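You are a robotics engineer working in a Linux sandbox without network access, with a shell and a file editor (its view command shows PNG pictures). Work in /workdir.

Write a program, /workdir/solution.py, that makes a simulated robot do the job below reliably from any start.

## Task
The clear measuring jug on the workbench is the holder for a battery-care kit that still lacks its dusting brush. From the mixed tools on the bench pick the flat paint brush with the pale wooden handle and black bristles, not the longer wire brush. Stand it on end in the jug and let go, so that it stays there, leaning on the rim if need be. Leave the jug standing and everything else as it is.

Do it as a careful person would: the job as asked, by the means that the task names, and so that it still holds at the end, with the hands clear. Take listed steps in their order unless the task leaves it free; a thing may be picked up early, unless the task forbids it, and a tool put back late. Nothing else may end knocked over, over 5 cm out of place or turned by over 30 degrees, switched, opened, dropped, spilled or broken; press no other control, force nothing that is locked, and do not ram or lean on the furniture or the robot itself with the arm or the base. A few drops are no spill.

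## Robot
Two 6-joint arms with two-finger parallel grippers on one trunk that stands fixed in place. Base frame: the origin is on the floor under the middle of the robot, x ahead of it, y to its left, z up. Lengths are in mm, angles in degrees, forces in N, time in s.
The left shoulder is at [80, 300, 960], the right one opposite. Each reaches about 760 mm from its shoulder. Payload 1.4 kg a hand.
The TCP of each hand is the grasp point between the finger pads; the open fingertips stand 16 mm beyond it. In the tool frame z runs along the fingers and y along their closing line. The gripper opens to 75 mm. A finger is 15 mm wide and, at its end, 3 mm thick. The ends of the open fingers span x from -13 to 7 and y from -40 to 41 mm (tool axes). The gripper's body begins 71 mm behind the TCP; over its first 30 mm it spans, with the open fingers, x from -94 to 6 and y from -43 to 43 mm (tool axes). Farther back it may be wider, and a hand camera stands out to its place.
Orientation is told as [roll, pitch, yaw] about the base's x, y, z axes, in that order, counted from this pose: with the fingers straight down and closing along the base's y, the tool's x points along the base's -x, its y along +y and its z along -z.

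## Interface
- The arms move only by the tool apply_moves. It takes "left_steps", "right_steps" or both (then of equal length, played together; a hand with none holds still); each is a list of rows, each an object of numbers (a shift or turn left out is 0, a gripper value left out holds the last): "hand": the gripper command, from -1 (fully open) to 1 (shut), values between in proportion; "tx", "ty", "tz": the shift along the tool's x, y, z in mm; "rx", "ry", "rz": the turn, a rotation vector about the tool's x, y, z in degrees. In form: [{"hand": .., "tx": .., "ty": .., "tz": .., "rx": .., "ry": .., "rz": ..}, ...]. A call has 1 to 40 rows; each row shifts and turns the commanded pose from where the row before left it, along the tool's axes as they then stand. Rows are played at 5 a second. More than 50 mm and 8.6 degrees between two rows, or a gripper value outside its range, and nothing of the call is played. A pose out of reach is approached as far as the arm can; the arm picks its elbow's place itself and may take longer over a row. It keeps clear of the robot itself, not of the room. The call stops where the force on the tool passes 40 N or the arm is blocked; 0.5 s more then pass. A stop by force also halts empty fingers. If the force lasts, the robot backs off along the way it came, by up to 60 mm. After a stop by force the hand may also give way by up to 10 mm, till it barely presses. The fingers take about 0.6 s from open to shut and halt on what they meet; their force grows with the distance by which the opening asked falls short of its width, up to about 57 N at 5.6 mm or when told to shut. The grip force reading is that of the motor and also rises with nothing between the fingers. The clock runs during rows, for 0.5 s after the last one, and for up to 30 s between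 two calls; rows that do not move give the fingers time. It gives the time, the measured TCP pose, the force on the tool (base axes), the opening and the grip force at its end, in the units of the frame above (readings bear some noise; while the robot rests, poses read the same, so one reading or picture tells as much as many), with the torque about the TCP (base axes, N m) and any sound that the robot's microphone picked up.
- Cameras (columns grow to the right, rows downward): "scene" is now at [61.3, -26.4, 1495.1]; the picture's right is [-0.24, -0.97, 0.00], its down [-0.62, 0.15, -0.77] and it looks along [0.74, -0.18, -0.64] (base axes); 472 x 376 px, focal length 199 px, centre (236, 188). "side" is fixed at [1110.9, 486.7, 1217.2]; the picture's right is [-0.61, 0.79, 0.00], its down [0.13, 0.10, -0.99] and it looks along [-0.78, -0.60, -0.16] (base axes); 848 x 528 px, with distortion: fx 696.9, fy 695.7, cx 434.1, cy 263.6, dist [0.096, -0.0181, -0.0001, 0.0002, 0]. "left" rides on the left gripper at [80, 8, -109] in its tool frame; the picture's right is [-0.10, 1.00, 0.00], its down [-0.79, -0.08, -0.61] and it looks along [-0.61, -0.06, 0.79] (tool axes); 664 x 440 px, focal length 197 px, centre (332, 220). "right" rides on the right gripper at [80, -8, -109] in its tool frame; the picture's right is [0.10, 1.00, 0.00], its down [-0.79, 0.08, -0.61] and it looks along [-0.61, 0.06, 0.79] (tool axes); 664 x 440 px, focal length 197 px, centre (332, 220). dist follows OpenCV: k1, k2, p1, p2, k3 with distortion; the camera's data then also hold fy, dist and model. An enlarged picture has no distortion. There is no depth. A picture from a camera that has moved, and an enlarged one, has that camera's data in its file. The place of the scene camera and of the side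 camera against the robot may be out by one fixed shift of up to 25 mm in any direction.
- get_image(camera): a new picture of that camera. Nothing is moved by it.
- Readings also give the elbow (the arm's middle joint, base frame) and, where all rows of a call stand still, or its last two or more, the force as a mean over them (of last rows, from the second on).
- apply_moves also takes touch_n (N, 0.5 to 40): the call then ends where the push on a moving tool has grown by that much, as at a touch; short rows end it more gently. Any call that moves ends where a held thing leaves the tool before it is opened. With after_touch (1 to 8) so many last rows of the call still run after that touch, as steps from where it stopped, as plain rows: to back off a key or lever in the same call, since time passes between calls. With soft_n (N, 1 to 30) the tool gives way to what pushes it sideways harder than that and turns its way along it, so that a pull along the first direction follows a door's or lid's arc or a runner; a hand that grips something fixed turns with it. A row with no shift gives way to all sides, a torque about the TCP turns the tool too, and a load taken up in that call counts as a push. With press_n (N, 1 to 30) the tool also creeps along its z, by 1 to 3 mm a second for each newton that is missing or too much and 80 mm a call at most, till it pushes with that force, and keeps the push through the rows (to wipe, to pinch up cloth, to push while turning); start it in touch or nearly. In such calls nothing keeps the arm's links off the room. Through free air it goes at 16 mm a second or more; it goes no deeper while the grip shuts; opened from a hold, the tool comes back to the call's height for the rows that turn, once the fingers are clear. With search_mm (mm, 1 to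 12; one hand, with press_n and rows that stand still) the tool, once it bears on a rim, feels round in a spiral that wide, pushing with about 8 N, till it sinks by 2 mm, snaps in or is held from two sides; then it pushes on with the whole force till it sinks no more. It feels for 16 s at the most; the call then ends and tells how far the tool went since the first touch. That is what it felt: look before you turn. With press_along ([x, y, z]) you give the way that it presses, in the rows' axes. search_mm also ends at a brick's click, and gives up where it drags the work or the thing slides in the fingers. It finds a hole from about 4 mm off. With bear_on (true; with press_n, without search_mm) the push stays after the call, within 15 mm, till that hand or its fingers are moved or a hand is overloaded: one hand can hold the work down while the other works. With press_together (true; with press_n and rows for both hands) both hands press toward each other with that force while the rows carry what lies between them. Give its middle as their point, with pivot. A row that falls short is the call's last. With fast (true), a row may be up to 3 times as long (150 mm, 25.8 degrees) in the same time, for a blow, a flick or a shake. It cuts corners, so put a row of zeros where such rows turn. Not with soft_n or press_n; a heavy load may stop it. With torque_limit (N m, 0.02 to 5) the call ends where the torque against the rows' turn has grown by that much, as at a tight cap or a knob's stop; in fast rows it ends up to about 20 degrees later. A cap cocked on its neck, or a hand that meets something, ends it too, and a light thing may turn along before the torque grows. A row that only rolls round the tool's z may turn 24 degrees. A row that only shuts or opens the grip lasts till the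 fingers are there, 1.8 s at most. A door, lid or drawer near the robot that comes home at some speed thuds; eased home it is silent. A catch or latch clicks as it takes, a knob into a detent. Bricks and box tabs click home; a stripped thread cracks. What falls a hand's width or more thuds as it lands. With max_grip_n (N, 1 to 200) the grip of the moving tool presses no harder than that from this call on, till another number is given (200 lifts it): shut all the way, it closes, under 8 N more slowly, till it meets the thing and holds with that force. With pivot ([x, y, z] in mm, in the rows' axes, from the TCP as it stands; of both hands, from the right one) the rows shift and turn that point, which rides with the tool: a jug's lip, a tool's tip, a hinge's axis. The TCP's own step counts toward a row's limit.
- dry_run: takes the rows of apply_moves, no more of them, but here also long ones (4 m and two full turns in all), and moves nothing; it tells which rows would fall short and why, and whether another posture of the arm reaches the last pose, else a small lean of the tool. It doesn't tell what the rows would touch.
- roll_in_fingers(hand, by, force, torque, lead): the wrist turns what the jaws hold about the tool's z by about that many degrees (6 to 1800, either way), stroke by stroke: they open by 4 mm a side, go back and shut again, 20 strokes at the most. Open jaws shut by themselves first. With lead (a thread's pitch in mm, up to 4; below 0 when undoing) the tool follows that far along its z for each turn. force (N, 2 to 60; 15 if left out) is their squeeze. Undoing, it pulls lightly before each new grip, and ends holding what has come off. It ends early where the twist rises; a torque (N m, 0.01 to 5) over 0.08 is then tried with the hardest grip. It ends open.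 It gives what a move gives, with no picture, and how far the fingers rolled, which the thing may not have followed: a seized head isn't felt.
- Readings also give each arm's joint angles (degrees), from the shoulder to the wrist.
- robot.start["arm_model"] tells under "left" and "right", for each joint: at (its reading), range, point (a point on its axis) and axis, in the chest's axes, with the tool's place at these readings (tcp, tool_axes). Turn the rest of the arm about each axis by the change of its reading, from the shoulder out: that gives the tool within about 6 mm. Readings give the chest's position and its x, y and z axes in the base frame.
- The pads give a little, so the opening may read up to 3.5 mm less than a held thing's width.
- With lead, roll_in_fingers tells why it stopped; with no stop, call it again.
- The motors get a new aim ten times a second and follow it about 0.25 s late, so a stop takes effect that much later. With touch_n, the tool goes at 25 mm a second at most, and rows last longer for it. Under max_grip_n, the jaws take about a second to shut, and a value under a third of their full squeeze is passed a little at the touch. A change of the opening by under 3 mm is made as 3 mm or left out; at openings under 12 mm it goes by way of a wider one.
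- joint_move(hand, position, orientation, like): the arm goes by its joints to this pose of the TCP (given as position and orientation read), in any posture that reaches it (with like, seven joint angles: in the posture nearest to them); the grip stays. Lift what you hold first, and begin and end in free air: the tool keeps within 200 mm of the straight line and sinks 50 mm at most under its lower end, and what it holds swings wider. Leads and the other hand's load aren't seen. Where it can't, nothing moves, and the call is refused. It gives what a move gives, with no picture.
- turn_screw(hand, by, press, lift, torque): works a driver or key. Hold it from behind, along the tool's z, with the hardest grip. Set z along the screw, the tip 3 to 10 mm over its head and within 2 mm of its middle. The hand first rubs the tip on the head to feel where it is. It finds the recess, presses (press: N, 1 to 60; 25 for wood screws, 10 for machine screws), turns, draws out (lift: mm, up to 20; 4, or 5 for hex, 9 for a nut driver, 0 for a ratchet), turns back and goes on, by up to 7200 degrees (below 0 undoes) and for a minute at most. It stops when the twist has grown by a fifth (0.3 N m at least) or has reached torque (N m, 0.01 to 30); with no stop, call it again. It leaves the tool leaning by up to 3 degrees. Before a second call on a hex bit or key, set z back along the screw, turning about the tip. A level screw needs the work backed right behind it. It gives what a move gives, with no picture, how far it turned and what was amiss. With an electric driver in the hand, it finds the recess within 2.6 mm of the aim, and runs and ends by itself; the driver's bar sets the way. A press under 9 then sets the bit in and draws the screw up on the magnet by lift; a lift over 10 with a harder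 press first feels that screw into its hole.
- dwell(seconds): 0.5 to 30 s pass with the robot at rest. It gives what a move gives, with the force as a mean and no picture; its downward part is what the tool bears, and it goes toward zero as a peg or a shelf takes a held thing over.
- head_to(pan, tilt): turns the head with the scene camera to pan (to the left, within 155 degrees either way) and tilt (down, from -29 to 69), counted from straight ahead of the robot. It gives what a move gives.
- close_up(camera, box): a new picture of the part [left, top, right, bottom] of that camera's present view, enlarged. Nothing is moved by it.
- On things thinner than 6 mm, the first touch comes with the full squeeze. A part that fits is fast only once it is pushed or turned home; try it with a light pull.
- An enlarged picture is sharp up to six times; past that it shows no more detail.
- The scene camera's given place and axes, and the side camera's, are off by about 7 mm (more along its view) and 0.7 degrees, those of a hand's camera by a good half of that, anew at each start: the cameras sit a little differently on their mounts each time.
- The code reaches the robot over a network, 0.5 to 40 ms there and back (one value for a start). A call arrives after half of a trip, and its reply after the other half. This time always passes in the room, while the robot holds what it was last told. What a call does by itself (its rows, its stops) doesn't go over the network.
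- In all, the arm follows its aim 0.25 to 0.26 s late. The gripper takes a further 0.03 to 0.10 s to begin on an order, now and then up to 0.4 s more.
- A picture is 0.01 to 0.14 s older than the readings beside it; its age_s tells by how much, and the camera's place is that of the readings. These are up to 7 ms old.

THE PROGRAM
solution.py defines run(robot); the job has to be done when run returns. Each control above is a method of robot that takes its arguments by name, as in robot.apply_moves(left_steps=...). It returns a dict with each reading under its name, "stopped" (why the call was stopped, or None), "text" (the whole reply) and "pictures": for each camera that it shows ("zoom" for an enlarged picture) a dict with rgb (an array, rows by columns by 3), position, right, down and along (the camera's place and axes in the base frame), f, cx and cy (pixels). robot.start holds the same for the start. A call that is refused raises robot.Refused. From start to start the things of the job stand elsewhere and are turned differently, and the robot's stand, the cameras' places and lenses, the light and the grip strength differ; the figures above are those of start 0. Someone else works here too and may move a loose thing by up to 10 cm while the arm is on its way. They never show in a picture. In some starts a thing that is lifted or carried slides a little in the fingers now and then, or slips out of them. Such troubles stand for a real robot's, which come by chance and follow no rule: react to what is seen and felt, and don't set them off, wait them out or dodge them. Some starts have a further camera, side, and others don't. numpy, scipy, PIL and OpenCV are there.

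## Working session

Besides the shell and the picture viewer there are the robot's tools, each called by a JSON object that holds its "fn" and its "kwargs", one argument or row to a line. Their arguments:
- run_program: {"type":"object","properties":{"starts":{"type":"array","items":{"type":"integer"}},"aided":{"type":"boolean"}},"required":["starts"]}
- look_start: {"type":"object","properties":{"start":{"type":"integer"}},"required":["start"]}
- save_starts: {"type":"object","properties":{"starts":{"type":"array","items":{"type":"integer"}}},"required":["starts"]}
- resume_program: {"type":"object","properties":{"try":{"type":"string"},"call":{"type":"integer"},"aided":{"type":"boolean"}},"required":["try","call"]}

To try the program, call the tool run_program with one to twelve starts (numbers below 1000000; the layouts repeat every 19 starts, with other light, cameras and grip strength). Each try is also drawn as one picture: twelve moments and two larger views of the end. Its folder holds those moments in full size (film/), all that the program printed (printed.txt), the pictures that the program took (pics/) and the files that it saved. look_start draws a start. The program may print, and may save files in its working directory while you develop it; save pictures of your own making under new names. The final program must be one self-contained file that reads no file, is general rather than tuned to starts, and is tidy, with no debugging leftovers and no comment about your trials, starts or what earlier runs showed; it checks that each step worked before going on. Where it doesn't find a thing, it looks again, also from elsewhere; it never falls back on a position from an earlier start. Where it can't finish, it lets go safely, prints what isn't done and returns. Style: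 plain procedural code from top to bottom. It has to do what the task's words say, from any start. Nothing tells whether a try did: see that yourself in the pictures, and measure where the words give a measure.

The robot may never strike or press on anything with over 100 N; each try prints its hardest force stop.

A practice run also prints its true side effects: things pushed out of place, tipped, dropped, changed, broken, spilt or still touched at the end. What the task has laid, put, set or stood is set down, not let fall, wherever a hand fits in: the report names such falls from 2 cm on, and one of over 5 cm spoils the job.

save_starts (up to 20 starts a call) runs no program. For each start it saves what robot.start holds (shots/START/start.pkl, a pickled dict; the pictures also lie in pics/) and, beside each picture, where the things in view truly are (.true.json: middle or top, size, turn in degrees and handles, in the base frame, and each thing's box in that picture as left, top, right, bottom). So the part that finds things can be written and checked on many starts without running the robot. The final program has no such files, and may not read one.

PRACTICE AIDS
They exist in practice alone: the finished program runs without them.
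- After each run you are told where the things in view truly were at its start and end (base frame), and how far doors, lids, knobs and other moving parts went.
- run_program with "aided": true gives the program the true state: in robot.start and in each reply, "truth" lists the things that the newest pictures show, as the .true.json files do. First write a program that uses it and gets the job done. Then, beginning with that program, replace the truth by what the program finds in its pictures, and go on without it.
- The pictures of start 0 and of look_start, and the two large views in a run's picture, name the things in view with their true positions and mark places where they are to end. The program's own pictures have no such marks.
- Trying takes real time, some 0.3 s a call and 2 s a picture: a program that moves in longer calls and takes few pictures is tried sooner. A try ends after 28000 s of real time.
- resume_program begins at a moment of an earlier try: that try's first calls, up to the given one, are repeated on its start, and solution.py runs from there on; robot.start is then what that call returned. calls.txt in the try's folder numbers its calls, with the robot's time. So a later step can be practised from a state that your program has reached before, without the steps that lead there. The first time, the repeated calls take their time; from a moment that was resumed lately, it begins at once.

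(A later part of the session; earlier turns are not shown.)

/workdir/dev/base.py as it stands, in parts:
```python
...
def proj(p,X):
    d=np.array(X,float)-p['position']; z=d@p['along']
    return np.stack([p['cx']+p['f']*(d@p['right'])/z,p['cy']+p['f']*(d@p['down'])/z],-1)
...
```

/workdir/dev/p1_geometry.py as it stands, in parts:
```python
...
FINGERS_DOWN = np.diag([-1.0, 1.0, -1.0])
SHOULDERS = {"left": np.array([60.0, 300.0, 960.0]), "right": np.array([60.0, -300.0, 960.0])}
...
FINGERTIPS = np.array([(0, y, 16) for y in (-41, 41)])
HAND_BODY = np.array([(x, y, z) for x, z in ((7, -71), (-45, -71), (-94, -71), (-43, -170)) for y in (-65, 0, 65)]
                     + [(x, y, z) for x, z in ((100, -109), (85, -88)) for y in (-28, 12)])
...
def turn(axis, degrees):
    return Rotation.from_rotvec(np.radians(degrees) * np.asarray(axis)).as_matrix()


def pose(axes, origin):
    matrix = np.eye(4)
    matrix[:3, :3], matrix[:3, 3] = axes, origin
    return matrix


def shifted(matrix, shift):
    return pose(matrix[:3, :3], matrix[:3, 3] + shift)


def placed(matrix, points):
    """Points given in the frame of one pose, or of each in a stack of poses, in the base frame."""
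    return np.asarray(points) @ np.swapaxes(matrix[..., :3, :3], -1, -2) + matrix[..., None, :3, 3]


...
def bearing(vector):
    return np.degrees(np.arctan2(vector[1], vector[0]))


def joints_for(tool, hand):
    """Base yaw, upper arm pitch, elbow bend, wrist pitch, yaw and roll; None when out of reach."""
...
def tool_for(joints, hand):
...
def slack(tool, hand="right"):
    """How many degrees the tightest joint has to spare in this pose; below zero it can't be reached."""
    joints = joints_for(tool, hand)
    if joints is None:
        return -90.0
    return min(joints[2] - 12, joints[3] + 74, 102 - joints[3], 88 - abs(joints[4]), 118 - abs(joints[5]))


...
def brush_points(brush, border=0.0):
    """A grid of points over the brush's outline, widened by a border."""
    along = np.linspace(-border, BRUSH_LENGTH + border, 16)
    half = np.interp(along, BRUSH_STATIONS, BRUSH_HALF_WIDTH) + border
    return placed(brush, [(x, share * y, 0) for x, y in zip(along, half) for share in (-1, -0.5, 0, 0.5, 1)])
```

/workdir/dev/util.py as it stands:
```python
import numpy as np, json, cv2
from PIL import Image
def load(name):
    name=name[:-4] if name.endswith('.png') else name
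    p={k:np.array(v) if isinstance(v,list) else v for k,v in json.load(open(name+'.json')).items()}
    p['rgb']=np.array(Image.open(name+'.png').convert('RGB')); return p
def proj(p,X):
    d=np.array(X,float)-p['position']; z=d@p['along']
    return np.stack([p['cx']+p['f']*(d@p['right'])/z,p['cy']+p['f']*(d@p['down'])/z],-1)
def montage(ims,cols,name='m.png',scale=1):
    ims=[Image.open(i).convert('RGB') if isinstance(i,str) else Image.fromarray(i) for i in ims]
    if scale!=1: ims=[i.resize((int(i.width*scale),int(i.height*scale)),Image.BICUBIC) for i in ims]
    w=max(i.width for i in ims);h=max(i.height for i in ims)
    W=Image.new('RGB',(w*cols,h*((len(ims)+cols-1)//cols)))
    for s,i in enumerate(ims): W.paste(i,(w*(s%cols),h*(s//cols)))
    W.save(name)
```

```bash
cd /workdir; cat > dev/t5.py <<'E'
import pickle,sys
exec(open('dev/p1_geometry.py').read())
np.set_printoptions(precision=1,suppress=True,linewidth=200)
for s in (1,5,13):
    L=pickle.load(open(f'runs/009_start{s}/log.pkl','rb'))
    print('start',s)
    for e in L:
        if e['brush'] is None: continue
        if e['tag'] in('shutH','liftH','jug','upright','above','shutF','liftF','overF'):
            H=np.linalg.inv(e['tool'])@e['brush']
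            print(e['tag'],e['cam'],'foot',e['brush'][:3,3],'axis',e['brush'][:3,0]*57.3,'inTool',H[:3,3],H[:3,0]*57.3,e['opening'],'tool',e['tool'][:3,3])
E
python dev/t5.py; ls runs/009_start1 runs/009_start1/film; cat runs/009_start1/calls.txt | tail -70
```

```text
start 1
shutF right foot [ 679.7 -140.   828. ] axis [-56.6   8.8   0. ] inTool [-59.7  -4.6  57.2] [ 46.5   0.7 -33.5] 50.2 tool [ 599.3 -123.8  839.5]
liftF right foot [ 673.9 -139.6  855.3] axis [-56.7   8.1   0.9] inTool [-58.8  -2.5  56.1] [ 46.9  -0.  -32.9] 50.2 tool [ 594.9 -125.5  868.7]
overF right foot [ 471.4 -160.2  866.1] axis [ -1.8 -57.2  -2.7] inTool [-64.   -1.7  49.9] [ 48.3   1.5 -30.9] 50.2 tool [ 469.3 -241.2  869.9]
shutH right foot [ 476.9 -161.2  828. ] axis [ -3.6 -57.2   0. ] inTool [164.1   7.   67.2] [-53.7  -1.6 -20.1] 30.0 tool [ 463.7 -338.1  833.5]
liftH right foot [ 474.9 -161.2  864.7] axis [ -3.6 -57.2  -0.9] inTool [165.7   7.4  66.8] [-54.   -1.4 -19.2] 30.0 tool [ 460.8 -339.4  869.4]
jug scene foot [ 474.9 -161.2  864.7] axis [ -3.6 -57.2  -0.9] inTool [165.7   7.4  66.8] [-54.   -1.4 -19.2] 30.0 tool [ 460.8 -339.4  869.4]
jug left foot [ 473.1 -161.1  864.7] axis [ -2.7 -57.2  -0.9] inTool [165.5   5.8  67.3] [-54.   -0.6 -19.2] 30.0 tool [ 461.  -339.4  869.9]
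upright right foot [428.7 -88.4 851.3] axis [-0.9 -4.5 57.1] inTool [180.3   7.4   5.9] [-57.3  -2.1  -0.9] 30.0 tool [ 423.9 -105.  1031.1]
above right foot [ 518.7   57.3 1001.5] axis [ 5.3  0.9 57. ] inTool [181.8   6.7   5.2] [-57.3  -2.2  -0.6] 30.0 tool [ 532.9   58.4 1182.9]
above left foot [ 518.7   57.3 1001.5] axis [ 5.3  0.9 57. ] inTool [181.8   6.7   5.2] [-57.3  -2.2  -0.6] 30.0 tool [ 532.9   58.4 1182.9]
above scene foot [ 518.7   57.3 1001.5] axis [ 5.3  0.9 57. ] inTool [181.8   6.7   5.2] [-57.3  -2.2  -0.6] 30.0 tool [ 532.9   58.4 1182.9]
above right foot [563.2  94.8 983.9] axis [-11.6  -9.8  55.3] inTool [181.4  13.4   5.3] [-57.2  -2.7  -1.3] 30.0 tool [ 530.5   60.5 1159.6]
above left foot [563.2  94.8 983.9] axis [-11.6  -9.8  55.3] inTool [181.4  13.4   5.3] [-57.2  -2.7  -1.3] 30.0 tool [ 530.5   60.5 1159.6]
above scene foot [563.2  94.8 983.9] axis [-11.6  -9.8  55.3] inTool [181.4  13.4   5.3] [-57.2  -2.7  -1.3] 30.0 tool [ 530.5   60.5 1159.6]
start 5
shutF right foot [ 569.4 -279.5  828. ] axis [37.3 43.5  0. ] inTool [ 65.6  -0.5 -38.2] [-46.3   0.3  33.8] 50.6 tool [ 617.9 -221.6  835.7]
liftF right foot [ 564.4 -281.3  856.4] axis [36.8 43.9 -1.8] inTool [ 66.3  -1.2 -37.6] [-46.1   1.1  33.9] 50.6 tool [ 612.8 -222.8  863.1]
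overF right foot [ 521.7 -378.8  857.8] axis [-0.9 57.2 -3.5] inTool [ 65.8  -1.9 -37.6] [-44.4   1.7  36.2] 50.6 tool [ 519.7 -303.4  865.5]
shutH right foot [ 529.1 -376.9  828. ] axis [-2.6 57.2  0. ] inTool [165.7  -2.9  68.6] [-54.    1.1 -19.2] 30.1 tool [ 521.4 -197.9  837. ]
liftH right foot [ 528.8 -376.8  860. ] axis [-3.5 57.2  0. ] inTool [164.5  -5.5  69.5] [-54.    2.1 -19.2] 30.1 tool [ 518.9 -198.7  870.4]
jug scene foot [ 528.8 -376.8  860. ] axis [-3.5 57.2  0. ] inTool [164.5  -5.5  69.5] [-54.    2.1 -19.2] 30.1 tool [ 518.9 -198.7  870.4]
jug left foot [ 527.2 -375.9  860. ] axis [-2.7 57.2  0. ] inTool [163.6  -3.7  69.5] [-54.    1.2 -19.1] 30.1 tool [ 519.1 -198.6  870.9]
upright right foot [457.1 -81.9 817.2] axis [-2.7 -2.7 57.2] inTool [166.9   4.    4.3] [-57.3   0.5  -1.4] 30.1 tool [452.3 -94.2 983.7]
above right foot [558.9  57.9 969.2] axis [ 2.6  2.6 57.2] inTool [170.    4.8   1.3] [-57.3   1.1  -0.6] 30.1 tool [ 571.8   59.5 1138.8]
above left foot [558.9  57.9 969.2] axis [ 2.6  2.6 57.2] inTool [170.    4.8   1.3] [-57.3   1.1  -0.6] 30.1 tool [ 571.8   59.5 1138.8]
above scene foot [558.9  60.6 969.2] axis [ 2.6  1.8 57.2] inTool [170.    7.    2.8] [-57.3   0.4  -1.1] 30.1 tool [ 571.8   59.5 1138.8]
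above right foot [615.9  97.1 950. ] axis [-12.5  -8.9  55.2] inTool [165.4  10.    3.9] [-57.3   0.3  -1.2] 30.1 tool [ 586.1   62.6 1109.4]
above left foot [615.9  97.1 950. ] axis [-12.5  -8.9  55.2] inTool [165.4  10.    3.9] [-57.3   0.3  -1.2] 30.1 tool [ 586.1   62.6 1109.4]
above scene foot [615.9  97.1 950. ] axis [-12.5  -8.9  55.2] inTool [165.4  10.    3.9] [-57.3   0.3  -1.2] 30.1 tool [ 586.1   62.6 1109.4]
start 13
shutF right foot [ 529.6 -244.4  828. ] axis [-9.7 56.5  0. ] inTool [-77.3  -6.8  10.7] [57.3  2.1  0.6] 50.6 tool [ 519.4 -167.7  839.8]
liftF right foot [ 526.9 -244.3  860.7] axis [-9.9 56.4 -0.9] inTool [-76.4  -6.   10.7] [57.3  1.9  1.4] 50.6 tool [ 516.4 -168.6  872.3]
overF right foot [ 461.3 -374.   859.7] axis [ 0.9 57.3 -0.9] inTool [-72.1  -4.    9.8] [57.3  1.2  1. ] 50.4 tool [ 464.2 -301.9  869.8]
shutH right foot [ 457.7 -374.5  828. ] axis [ 5.3 57.   0. ] inTool [165.9  12.4  68.6] [-53.7  -4.7 -19.4] 30.2 tool [ 471.8 -195.3  836.2]
liftH right foot [ 457.4 -374.7  863.7] axis [ 4.5 57.1 -0.9] inTool [166.3  10.1  68.5] [-54.   -3.9 -18.6] 30.0 tool [ 469.2 -195.1  871.4]
jug scene foot [ 457.4 -374.7  863.7] axis [ 4.5 57.1 -0.9] inTool [166.3  10.1  68.5] [-54.   -3.9 -18.6] 30.0 tool [ 469.2 -195.1  871.4]
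jug left foot [ 455.9 -374.5  862. ] axis [ 5.3 57.1  0. ] inTool [165.7  11.8  70.2] [-53.7  -4.6 -19.4] 30.0 tool [ 469.5 -195.   871.8]
upright right foot [ 397.9 -124.   842.3] axis [12.5  6.3 55.6] inTool [187.4  -3.3 -39.8] [-54.7  -1.1  16.9] 29.5 tool [ 422.1 -107.2 1031.7]
above right foot [ 491.9   18.9 1000.8] axis [17.7 11.5 53.2] inTool [187.   -7.1 -38.8] [-54.8  -0.5  16.7] 29.5 tool [ 532.6   54.7 1184. ]
above left foot [ 491.9   18.9 1000.8] axis [17.7 11.5 53.2] inTool [187.   -7.1 -38.8] [-54.8  -0.5  16.7] 29.5 tool [ 532.6   54.7 1184. ]
above scene foot [ 491.9   18.9 1000.8] axis [17.7 11.5 53.2] inTool [187.   -7.1 -38.8] [-54.8  -0.5  16.7] 29.5 tool [ 532.6   54.7 1184. ]
above right foot [571.3  90.2 974.7] axis [-11.6  -8.9  55.4] inTool [193.3  -8.1 -44.7] [-54.8  -0.5  16.7] 29.3 tool [ 514.7   58.5 1162.3]
above left foot [571.3  90.2 974.7] axis [-11.6  -8.9  55.4] inTool [193.3  -8.1 -44.7] [-54.8  -0.5  16.7] 29.3 tool [ 514.7   58.5 1162.3]
above scene foot [571.3  90.2 974.7] axis [-11.6  -8.9  55.4] inTool [193.3  -8.1 -44.7] [-54.8  -0.5  16.7] 29.3 tool [ 514.7   58.5 1162.3]
runs/009_start1:
calls.txt
film
film.png
log.pkl
pics
printed.txt
solution.py

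runs/009_start1/film:
00_0s.png
01_5s.png
02_19s.png
03_35s.png
04_47s.png
05_59s.png
06_64s.png
07_76s.png
08_95s.png
09_112s.png
10_132s.png
11_144s.png
47 58.7 s apply_moves
48 59.4 s apply_moves
49 59.4 s get_image
50 60.1 s apply_moves
51 60.9 s apply_moves
52 61.6 s apply_moves
53 62.3 s apply_moves
54 63.1 s apply_moves
55 63.8 s apply_moves
56 64.5 s apply_moves
57 65.2 s apply_moves
58 66.0 s apply_moves
59 66.7 s apply_moves
60 68.3 s apply_moves
61 68.4 s get_image
62 70.5 s apply_moves
63 70.5 s get_image
64 70.6 s close_up
65 76.3 s apply_moves
66 76.3 s get_image
67 76.4 s close_up
68 77.3 s apply_moves
69 86.0 s apply_moves
70 88.5 s apply_moves
71 88.6 s get_image
72 90.9 s apply_moves
73 95.1 s apply_moves
74 95.9 s apply_moves
75 95.9 s get_image
76 95.9 s close_up
77 96.0 s close_up
78 96.0 s close_up
79 99.7 s apply_moves
80 99.8 s get_image
81 99.8 s close_up
82 99.8 s close_up
83 106.1 s apply_moves
84 106.8 s apply_moves
85 106.8 s close_up
86 107.7 s apply_moves
87 108.4 s apply_moves
88 109.1 s apply_moves
89 109.9 s apply_moves
90 110.6 s apply_moves
91 111.3 s apply_moves
92 112.0 s apply_moves
93 112.8 s apply_moves
94 113.5 s apply_moves
95 114.2 s apply_moves
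96 115.0 s apply_moves
97 115.7 s apply_moves
98 116.4 s apply_moves
99 117.2 s apply_moves
100 117.9 s apply_moves
101 118.6 s apply_moves
102 119.3 s apply_moves
103 120.3 s apply_moves
104 121.0 s apply_moves
105 121.0 s close_up
106 122.0 s apply_moves
107 122.0 s close_up
108 122.9 s apply_moves
109 131.7 s apply_moves
110 140.3 s apply_moves
111 142.8 s apply_moves
112 142.8 s get_image
113 142.8 s close_up
114 143.8 s apply_moves
115 143.8 s close_up
116 143.8 s close_up
```

```bash
cd /workdir; cat > dev/t6.py <<'E'
import pickle,sys
exec(open('dev/p1_geometry.py').read())
np.set_printoptions(precision=1,suppress=True,linewidth=200)
def standing(jug,lean,foot):
    az=bearing(jug-SHOULDERS['right'])
    return pose(turn(Z,az)@turn(Y,-90-lean),jug+turn(Z,az)@foot)
for s in (1,5,13):
    L=pickle.load(open(f'runs/009_start{s}/log.pkl','rb'))
    jug=np.array([t for t in L[0]['truth'] if 'jug' in t['name']][0]['centre'])+[0,15,-72]
    e=[e for e in L if e['tag']=='liftH'][0]; held=e['held']
    a=joints_for(shifted(e['tool'],40*Z),'right'); G=standing(jug,25,np.array([-170,-60,60]))@np.linalg.inv(held); b=joints_for(G,'right')
    print(s,a,b,G[:3,3],[e for e in L if e['tag']=='upright'][0]['tool'][:3,3])
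    for t in np.linspace(0,1,11):
        B=tool_for(a+(b-a)*t,'right')@held
        print('   ',B[:3,3],brush_points(B)[:,2].min().round())
E
python dev/t6.py; cat runs/009_start5/printed.txt
```

```text
1 [-19.   51.7  61.5  87.4  19.3  72.2] [ 22.3  99.6 138.6 -43.7  15.3   1.4] [ 421.4 -103.  1038.5] [ 423.9 -105.  1031.1]
    [ 471.  -162.4  904.3] 904.0
    [ 454.  -141.4  886.6] 882.0
    [ 439.6 -125.5  866.2] 857.0
    [ 430.2 -114.1  845.1] 833.0
    [ 427.1 -105.8  825.8] 811.0
    [430.6 -98.8 811.2] 796.0
    [439.7 -91.8 803.8] 790.0
    [452.5 -83.4 805.9] 794.0
    [466.  -73.3 819. ] 811.0
    [476.9 -62.1 843.8] 840.0
    [481.8 -51.2 880. ] 880.0
5 None [ 22.9  90.7 132.1 -46.9  12.1   1.4] [ 456.5  -93.2 1037.9] [452.3 -94.2 983.7]
touch True [-0.2  0.6  2.4] [-3.6, -0.9, 3.9]
set True [2.6 1.2 4.3]
touch True [ 0.6 -0.1  2.9] [-4.0, -1.4, 3.5]
in foot [-13.4   5.8  83.9] lean 17 [-3.4, -4.6, -0.3] [([630.0, 85.0, 892.0], -91.0, 0), ([630.0, 99.0, 833.0], -91.0, 0)]
touch False
down foot [-17.3 -34.4  16.7] lean 19 [0.5, 1.8, 1.9] [([608.0, 57.0, 893.0], -52.0, 1), ([599.0, 68.0, 834.0], -52.0, 1)]
half foot [-18.5 -35.2  10.1] lean 29 [-0.1, 0.1, 0.8] [([608.0, 56.0, 892.0], -52.0, 0), ([595.0, 69.0, 833.0], -52.0, 0)]
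end foot [ -7.7 -10.8   5.9] lean 31 [5.6, -1.7, -1.4] [([608.0, 57.0, 892.0], -51.0, 0), ([583.0, 70.0, 833.0], -50.0, 0)]Traceback (most recent call last):
  File "/workdir/dev/t6.py", line 14, in <module>
    B=tool_for(a+(b-a)*t,'right')@held
                  ~^~
TypeError: unsupported operand type(s) for -: 'float' and 'NoneType'
```

View /workdir/runs/009_start5/film.png

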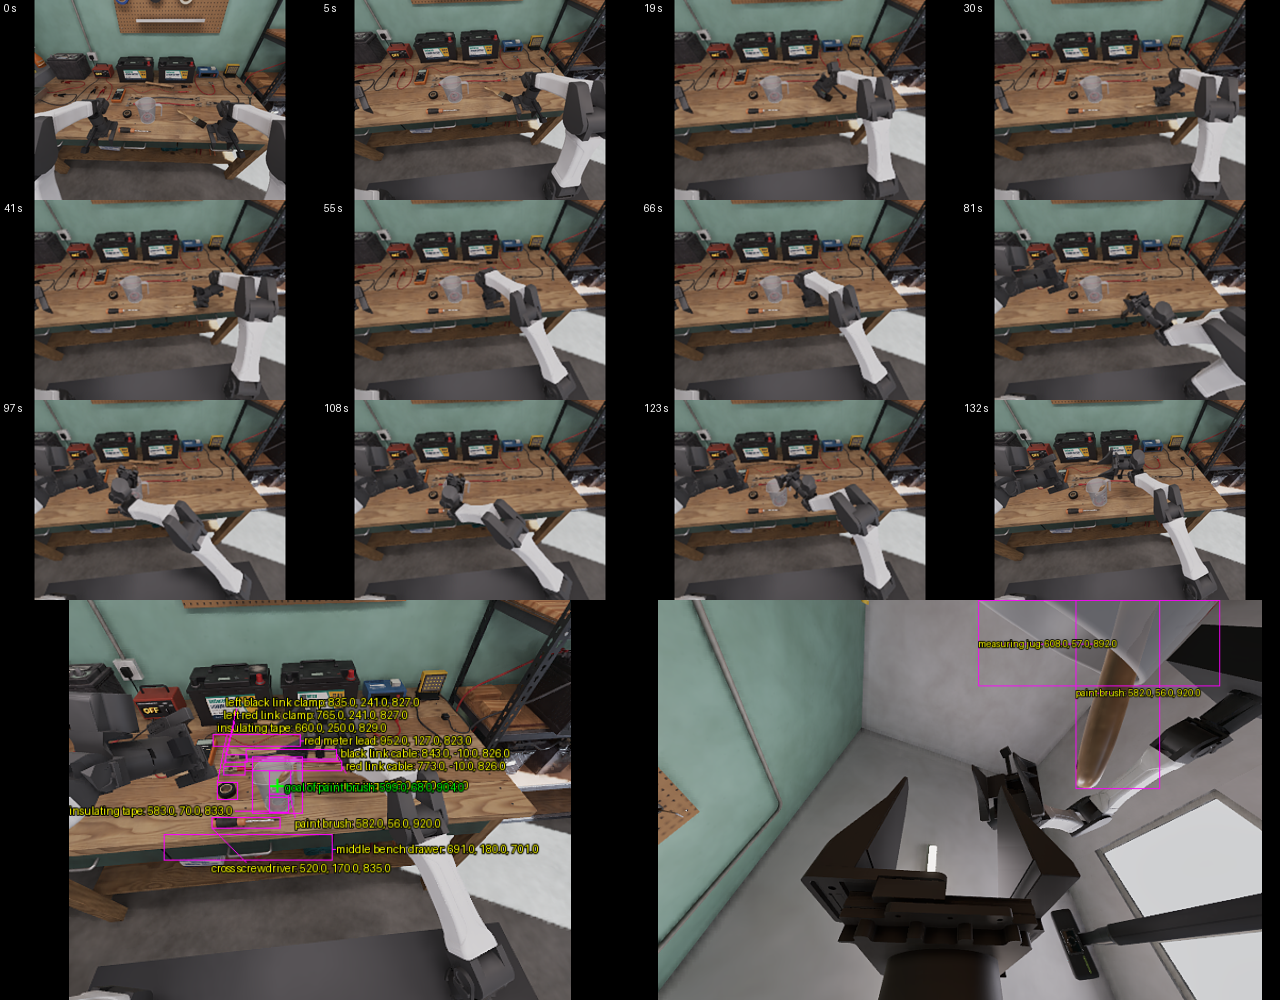

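```bash
cd /workdir; cat > dev/ml.py <<'E'
# montage of logged pictures: cols scale pattern(tag:cam) runs...
import sys,pickle,glob,re; sys.path.insert(0,'dev')
from util import *
ims=[]
for pat in sys.argv[4:]:
  for d in sorted(glob.glob(pat)):
    for e in pickle.load(open(d+'/log.pkl','rb')):
        if re.fullmatch(sys.argv[3],e['tag']+':'+e['cam']): ims.append(np.ascontiguousarray(e['pic']['rgb']))
print(len(ims)); montage(ims,int(sys.argv[1]),scale=float(sys.argv[2]))
E
python dev/ml.py 3 0.7 '(hoverF|lowF|hoverH|lowH|liftH|upright):right' 'runs/009_start1' runs/009_start5; cp m.png m1.png;  python dev/ml.py 3 0.8 '(brush:scene|wide:scene|jug:scene|jug:left)' 'runs/009_start1' runs/009_start5
```

```text
12
12
```

View /workdir/m1.png

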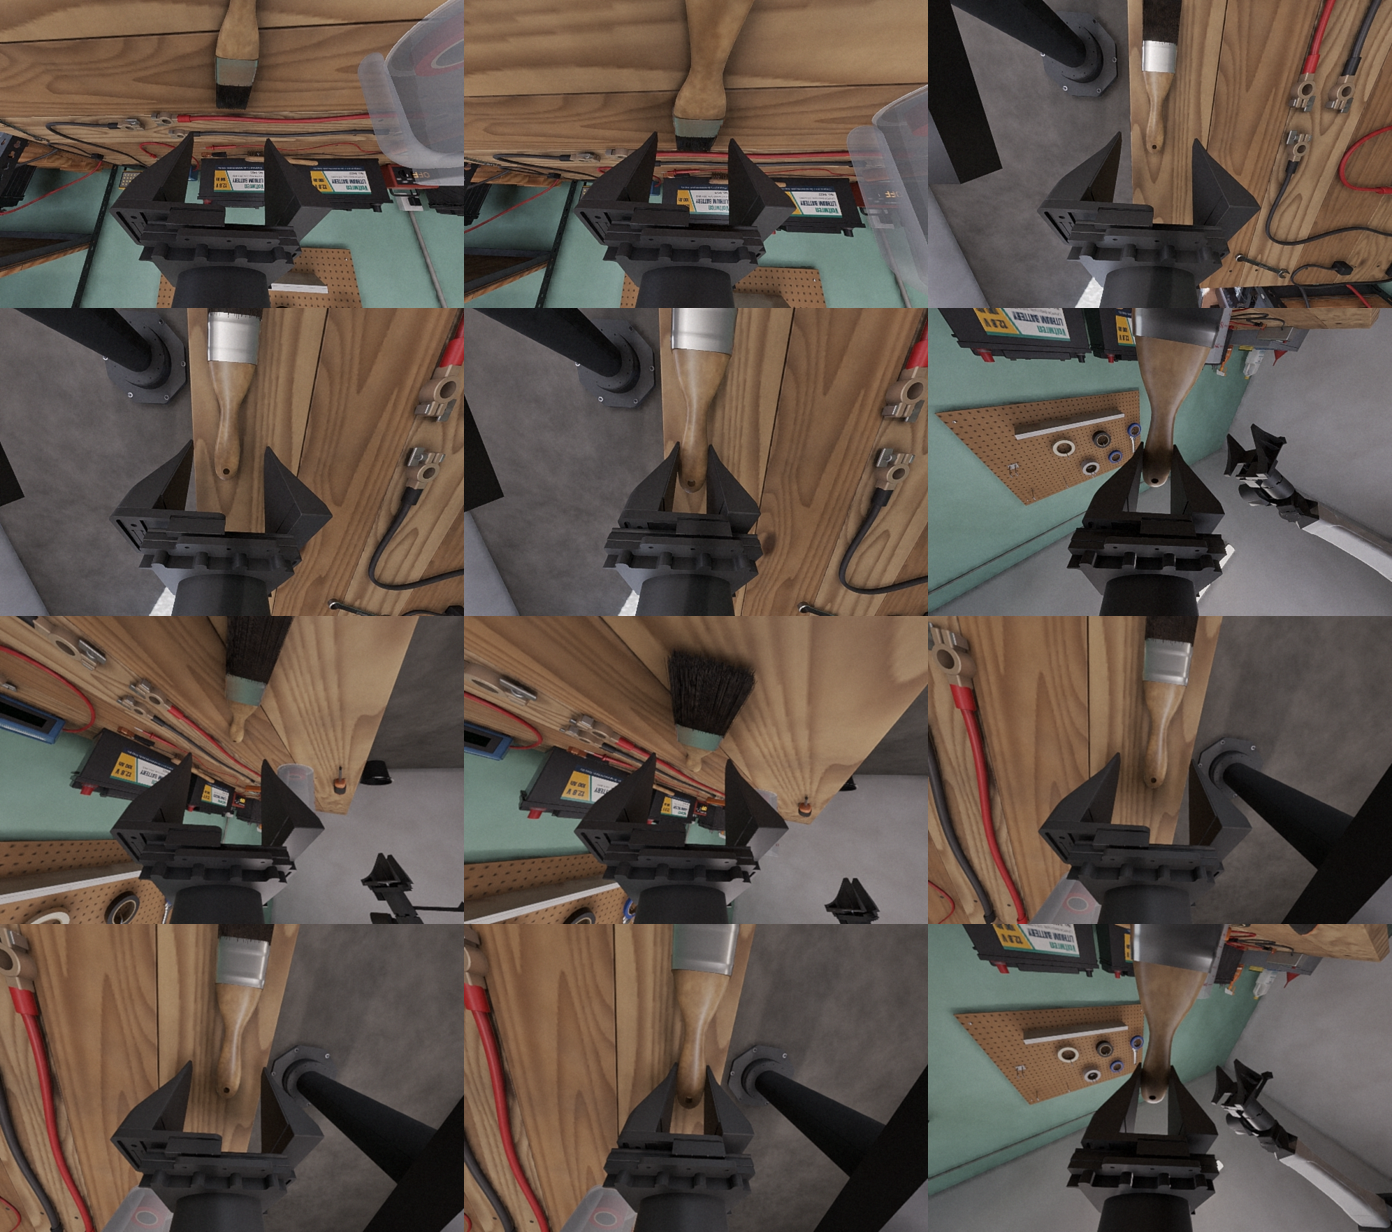

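View /workdir/m.png

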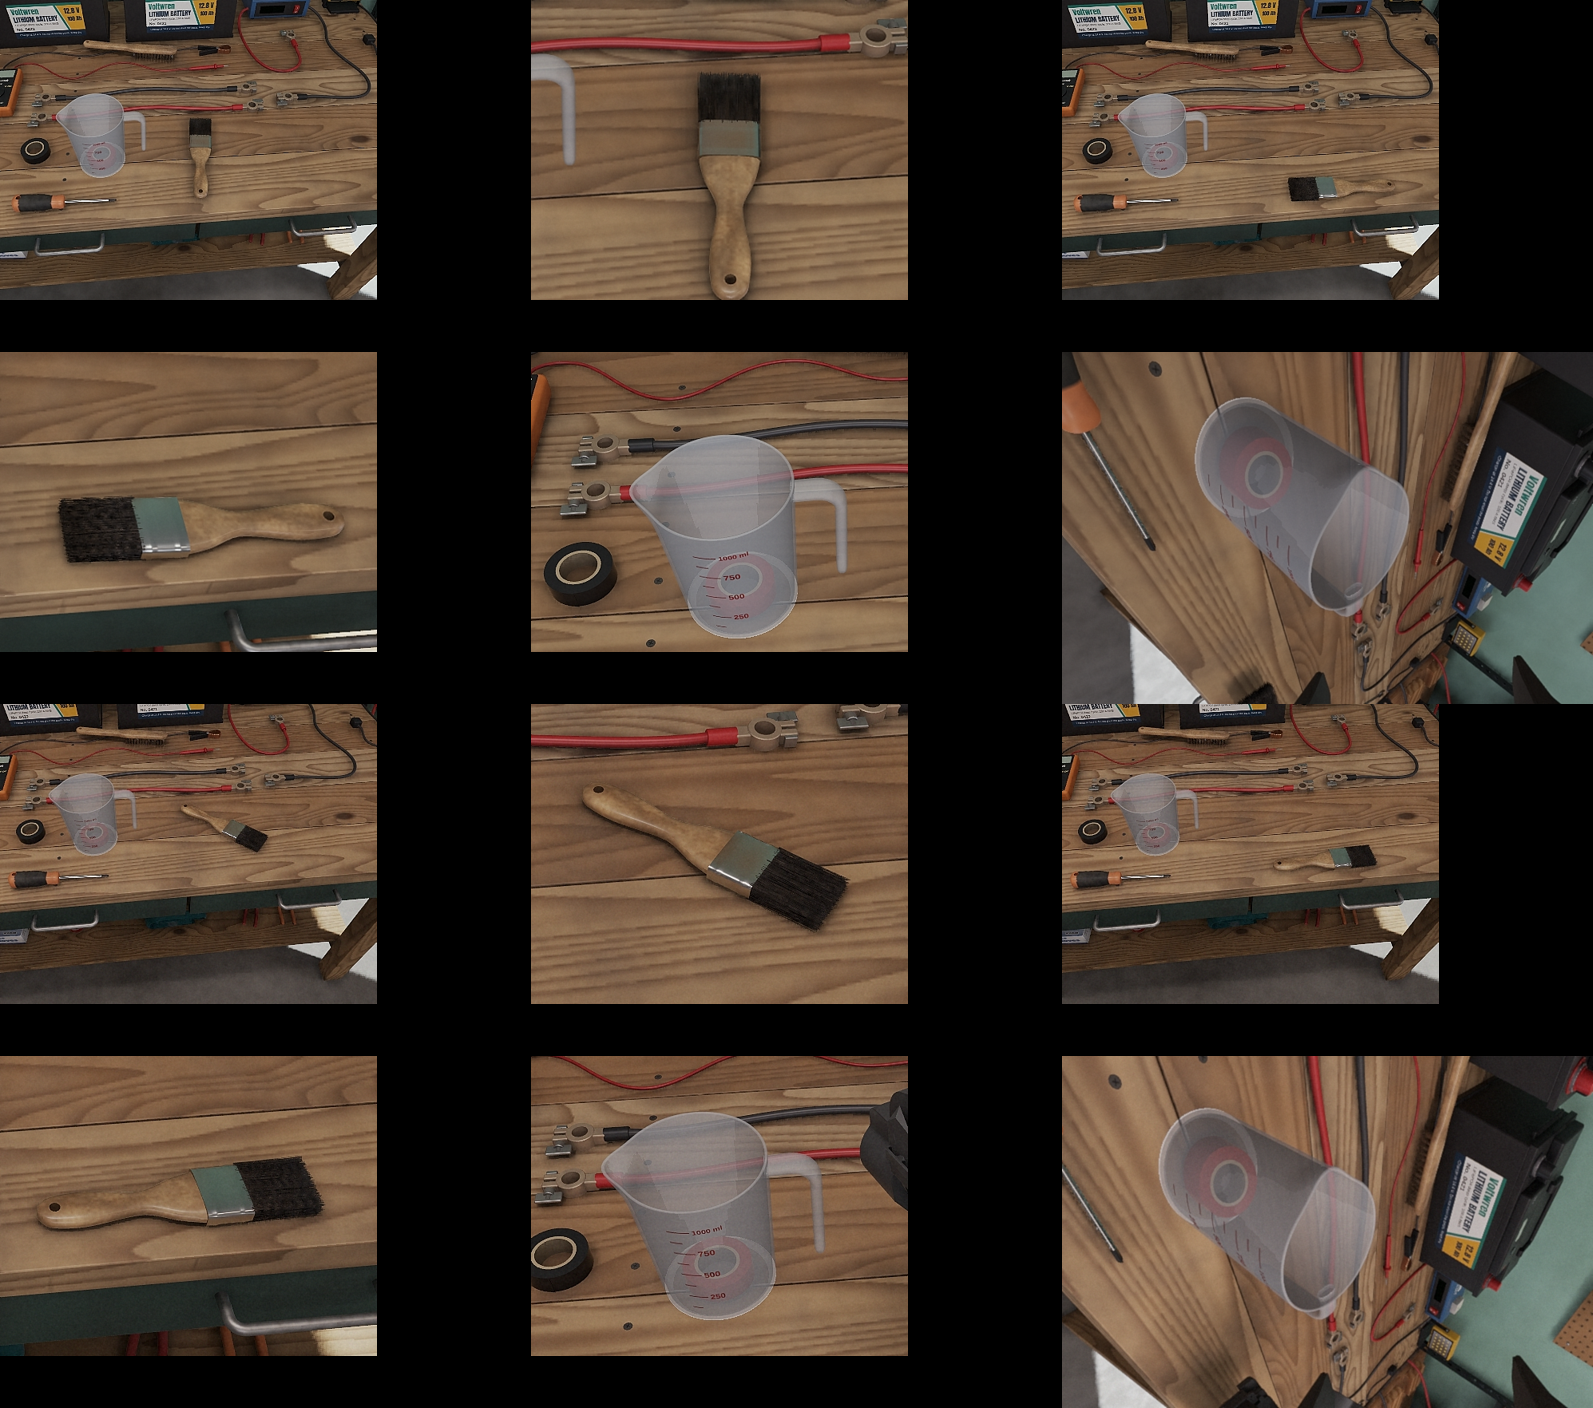

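```bash
cd /workdir; python dev/ml.py 3 0.8 '(above:left|edge:left|above:scene|end:scene|end:left)' 'runs/009_start1' runs/009_start13
```

```text
14
```

View /workdir/m.png

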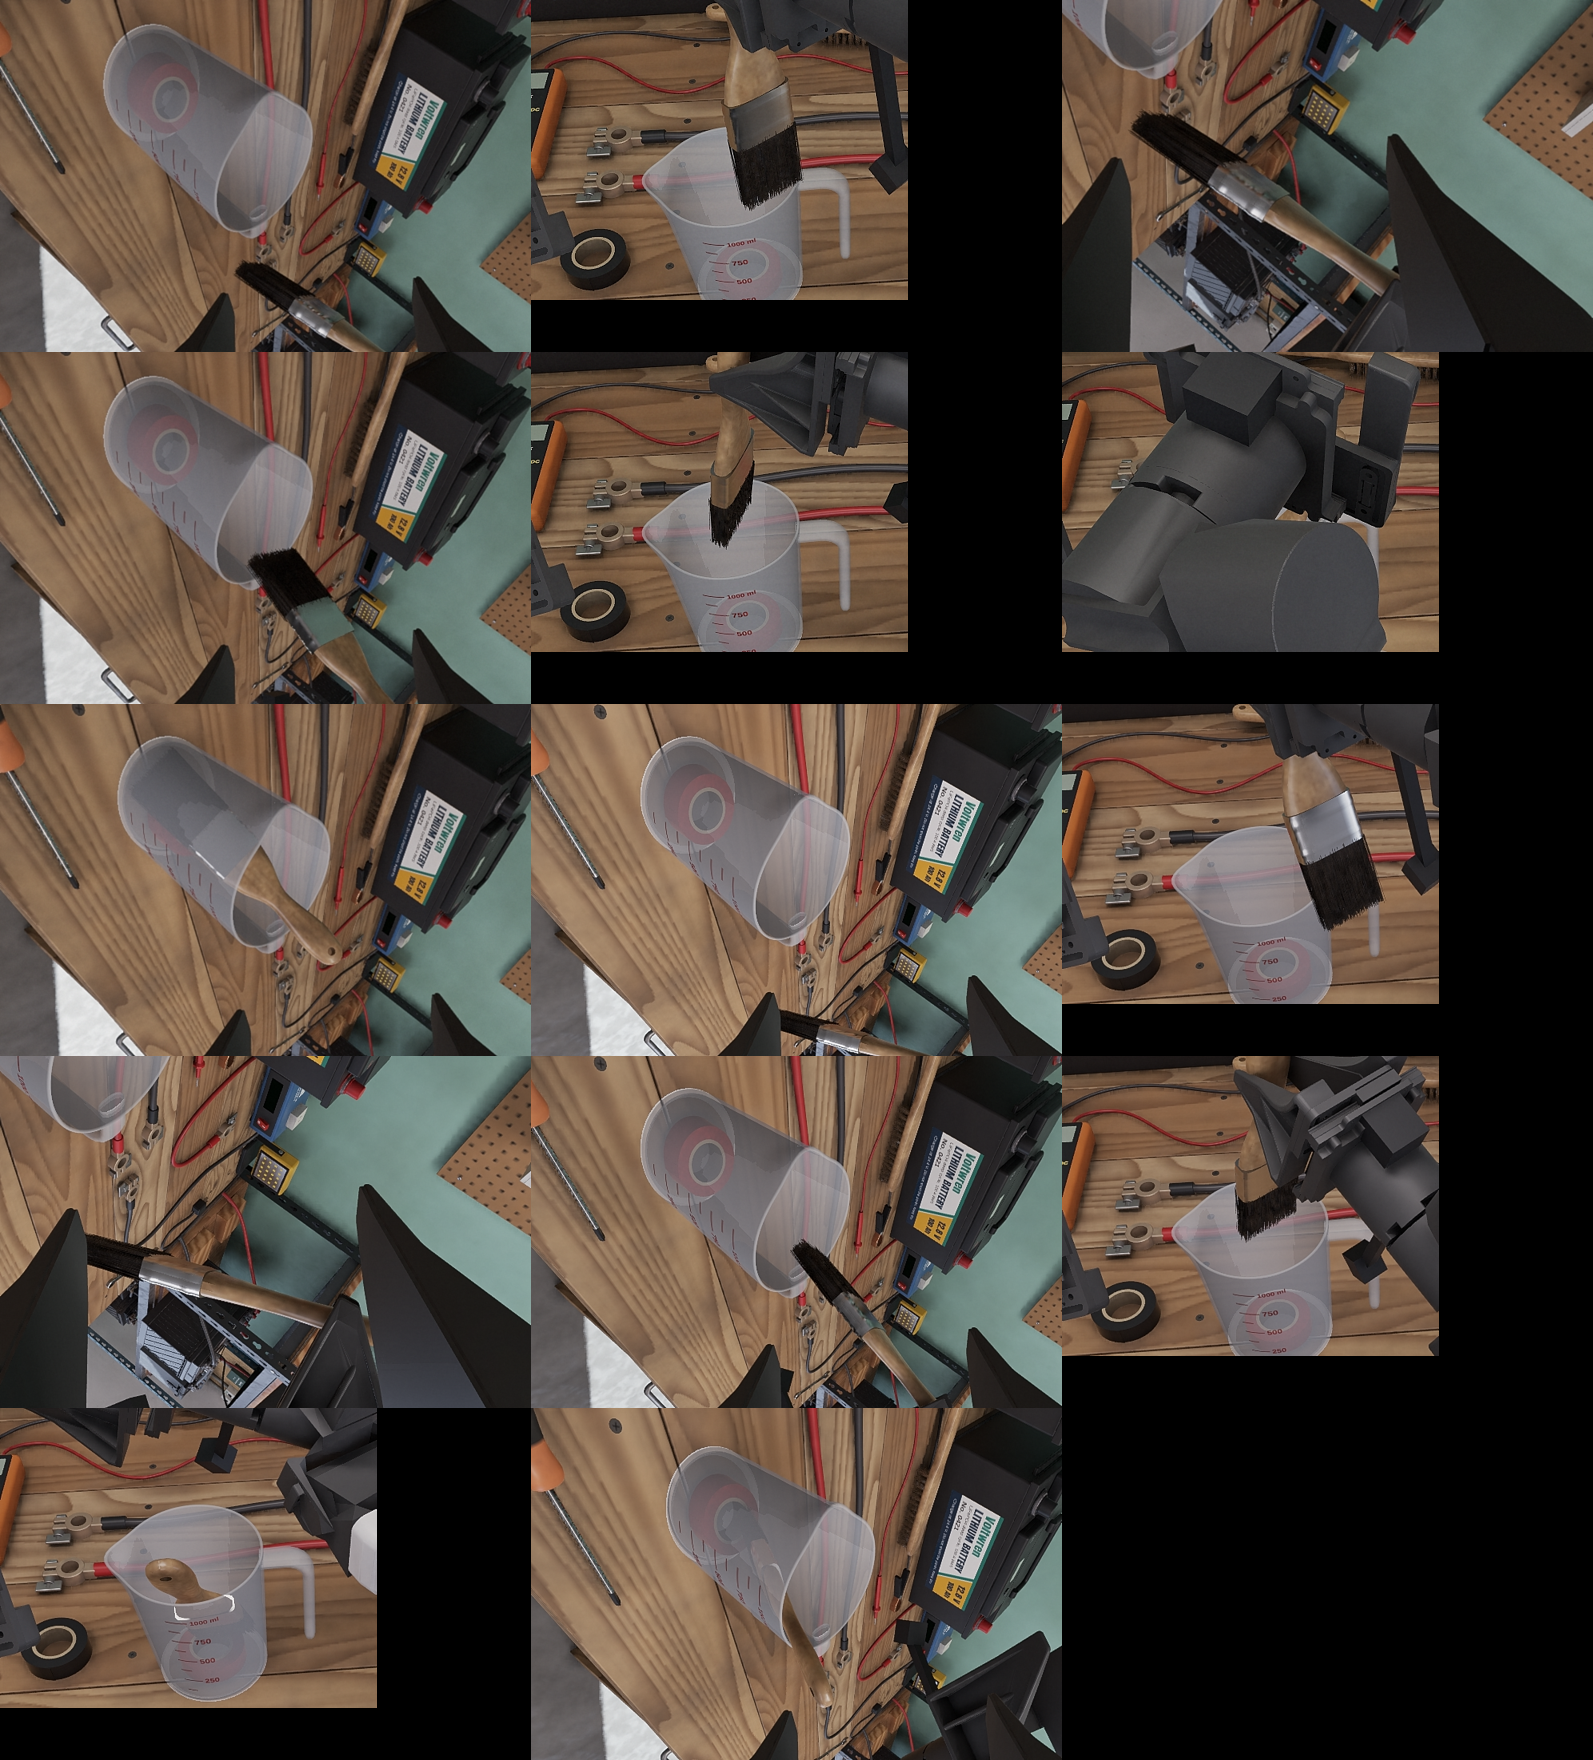

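```bash
cd /workdir; cat > dev/t7.py <<'E'
import pickle,sys
sys.path.insert(0,'dev'); from util import *
exec(open('dev/p1_geometry.py').read())
np.set_printoptions(precision=1,suppress=True,linewidth=200)
L=pickle.load(open('runs/009_start1/log.pkl','rb'))
ims=[]
def outline(p,tool,o):
    im=np.ascontiguousarray(p['rgb']).copy()
    parts=[[(x,s*y,z) for x,y,z in ((7,o/2-1,19),(-13,o/2-1,19),(7,o/2+5,19),(-13,o/2+5,19),(10,o/2-1,-71),(-60,o/2-1,-71),(10,o/2+42,-62),(-60,o/2+42,-62))] for s in(-1,1)]
    parts.append([(x,y,z) for x in(10,-94) for y in(-68,68) for z in(-62,-105)])
    for P in parts:
        uv=proj(p,placed(tool,P)); cv2.polylines(im,[cv2.convexHull(np.int32(uv))],True,(255,255,0),1)
    return im
for e in L:
    if e['tag']+e['cam'] in('hoverHright','liftHright','liftFright','leftfullleft'):
        ims.append(outline(e['pic'],e['tool'] if e['cam']=='right' else e['left'],e['opening'] if e['cam']=='right' else 75))
        T=e['tool'] if e['cam']=='right' else e['left']
        print(e['tag'],placed(np.linalg.inv(T),[e['pic']['position']]),e['pic']['position'],e['pic']['f'])
montage(ims,2)
E
python dev/t7.py
```

```text
liftF [[  80.6   -7.9 -109.2]] [ 467.2 -114.5  914. ] 197.4
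hoverH [[  80.1   -8.1 -109.3]] [ 458.7 -303.7 1066.9] 197.4
liftH [[  80.5   -8.  -109.2]] [ 456.8 -302.1 1000. ] 197.4
leftfull [[  79.5    7.3 -108.2]] [ 395.6  328.3 1144.2] 197.4
```

View /workdir/m.png

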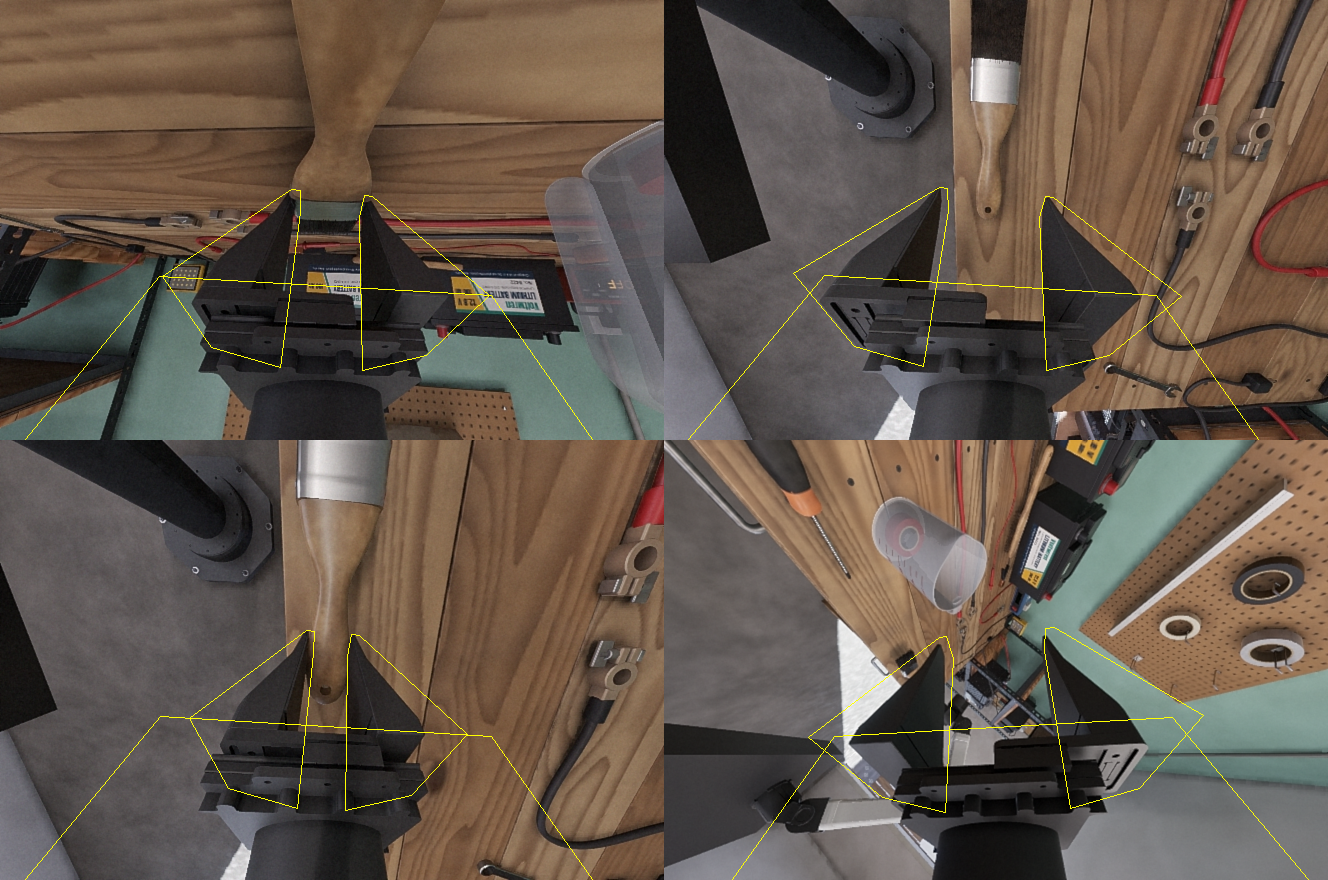

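```bash
cd /workdir; cat > dev/t8.py <<'E'
import pickle,sys
exec(open('dev/p1_geometry.py').read())
np.set_printoptions(precision=1,suppress=True,linewidth=200)
def standing(jug,lean,foot):
    az=bearing(jug-SHOULDERS['right'])
    return pose(turn(Z,az)@turn(Y,-90-lean),jug+turn(Z,az)@foot)
C=np.array([80,8,-109.]); A=np.array([[-.1,1,0],[-.79,-.08,-.61],[-.61,-.06,.79]])
def pix(T,P):
    l=(placed(np.linalg.inv(T),P)-C)@A.T
    return l[:,:2]/l[:,2:]*197+[332,220]
res=[]
jugs=[np.array([x,y,820.]) for x in(500,580,660) for y in(20,100,180)]
for psi in range(-70,-9,10):
 for pitch in (-80,-70,-60,-50,-40):
  for roll in (60,75,90,105):
   R=turn(Z,psi)@turn(Y,pitch)@FINGERS_DOWN@turn(Z,roll)
   for az in (100,110,120,130):
    for r in (200,240):
     for h in (280,320,360):
      cam=turn(Z,az)@[r,0,h]; off=cam-R@C
      j=jugs[4]; T=pose(R,j+off)
      P=np.vstack([j+[[49*np.cos(a),49*np.sin(a),0] for a in np.arange(8)*np.pi/4],j+[[62*np.cos(a),62*np.sin(a),145] for a in np.arange(8)*np.pi/4]]+[placed(standing(j,16,np.array([-8,0,z])),[[0,25,0],[0,-25,0],[95,25,0],[95,-25,0],[140,0,0]]) for z in(180,100)])
      uv=pix(T,P)
      m=min(uv[:,1].min(),185-uv[:,1].max(),uv[:,0].min(),664-uv[:,0].max())
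      if m<5: continue
      s=min(slack(pose(R,j+off),'left') for j in jugs)
      if s<8: continue
      tips=placed(pose(R,off),np.vstack([FINGERTIPS,HAND_BODY]))
      Bp=np.vstack([brush_points(standing(j,16,np.array([-8,0,z])))-j for z in(195,100,23)])
      d=np.linalg.norm(tips[:,None]-Bp,axis=-1).min()
      res.append((round(m),round(s),round(d),psi,pitch,roll,az,r,h,off.round()))
res.sort(key=lambda r:-min(r[0],r[1]*2,r[2]/3))
for r in res[:25]: print(r)
E
python dev/t8.py
```

```text
(21, 11, 84, -40, -70, 90, 130, 240, 360, array([-129.,   58.,  315.]))
(20, 11, 80, -40, -70, 90, 130, 240, 320, array([-129.,   58.,  275.]))
(19, 27, 79, -40, -70, 75, 130, 240, 360, array([-123.,   54.,  335.]))
(19, 11, 79, -40, -70, 90, 130, 240, 280, array([-129.,   58.,  235.]))
(17, 9, 89, -50, -70, 75, 120, 240, 360, array([-112.,   75.,  335.]))
(20, 8, 52, -40, -60, 90, 130, 200, 360, array([-111.,   34.,  299.]))
(15, 14, 45, -40, -70, 90, 130, 200, 360, array([-104.,   28.,  315.]))
(15, 8, 46, -40, -60, 90, 130, 200, 320, array([-111.,   34.,  259.]))
(13, 14, 44, -40, -70, 90, 130, 200, 320, array([-104.,   28.,  275.]))
(12, 9, 84, -50, -70, 75, 120, 240, 320, array([-112.,   75.,  295.]))
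(12, 19, 79, -40, -80, 90, 130, 240, 280, array([-125.,   54.,  253.]))
(12, 19, 86, -40, -80, 90, 130, 240, 320, array([-125.,   54.,  293.]))
(12, 21, 82, -40, -60, 75, 130, 240, 360, array([-128.,   58.,  317.]))
(11, 34, 77, -40, -80, 75, 130, 240, 280, array([-121.,   53.,  274.]))
(11, 19, 82, -40, -80, 90, 130, 240, 360, array([-125.,   54.,  333.]))
(11, 27, 79, -40, -70, 75, 130, 240, 320, array([-123.,   54.,  295.]))
(11, 14, 43, -40, -70, 90, 130, 200, 280, array([-104.,   28.,  235.]))
(9, 23, 83, -50, -80, 75, 120, 240, 280, array([-110.,   73.,  274.]))
(9, 11, 52, -50, -60, 75, 120, 200, 360, array([-96.,  45., 317.]))
(9, 8, 50, -40, -60, 90, 130, 200, 280, array([-111.,   34.,  219.]))
(8, 11, 96, -50, -80, 90, 130, 240, 360, array([-147.,   51.,  333.]))
(7, 24, 42, -40, -60, 75, 130, 200, 360, array([-102.,   28.,  317.]))
```

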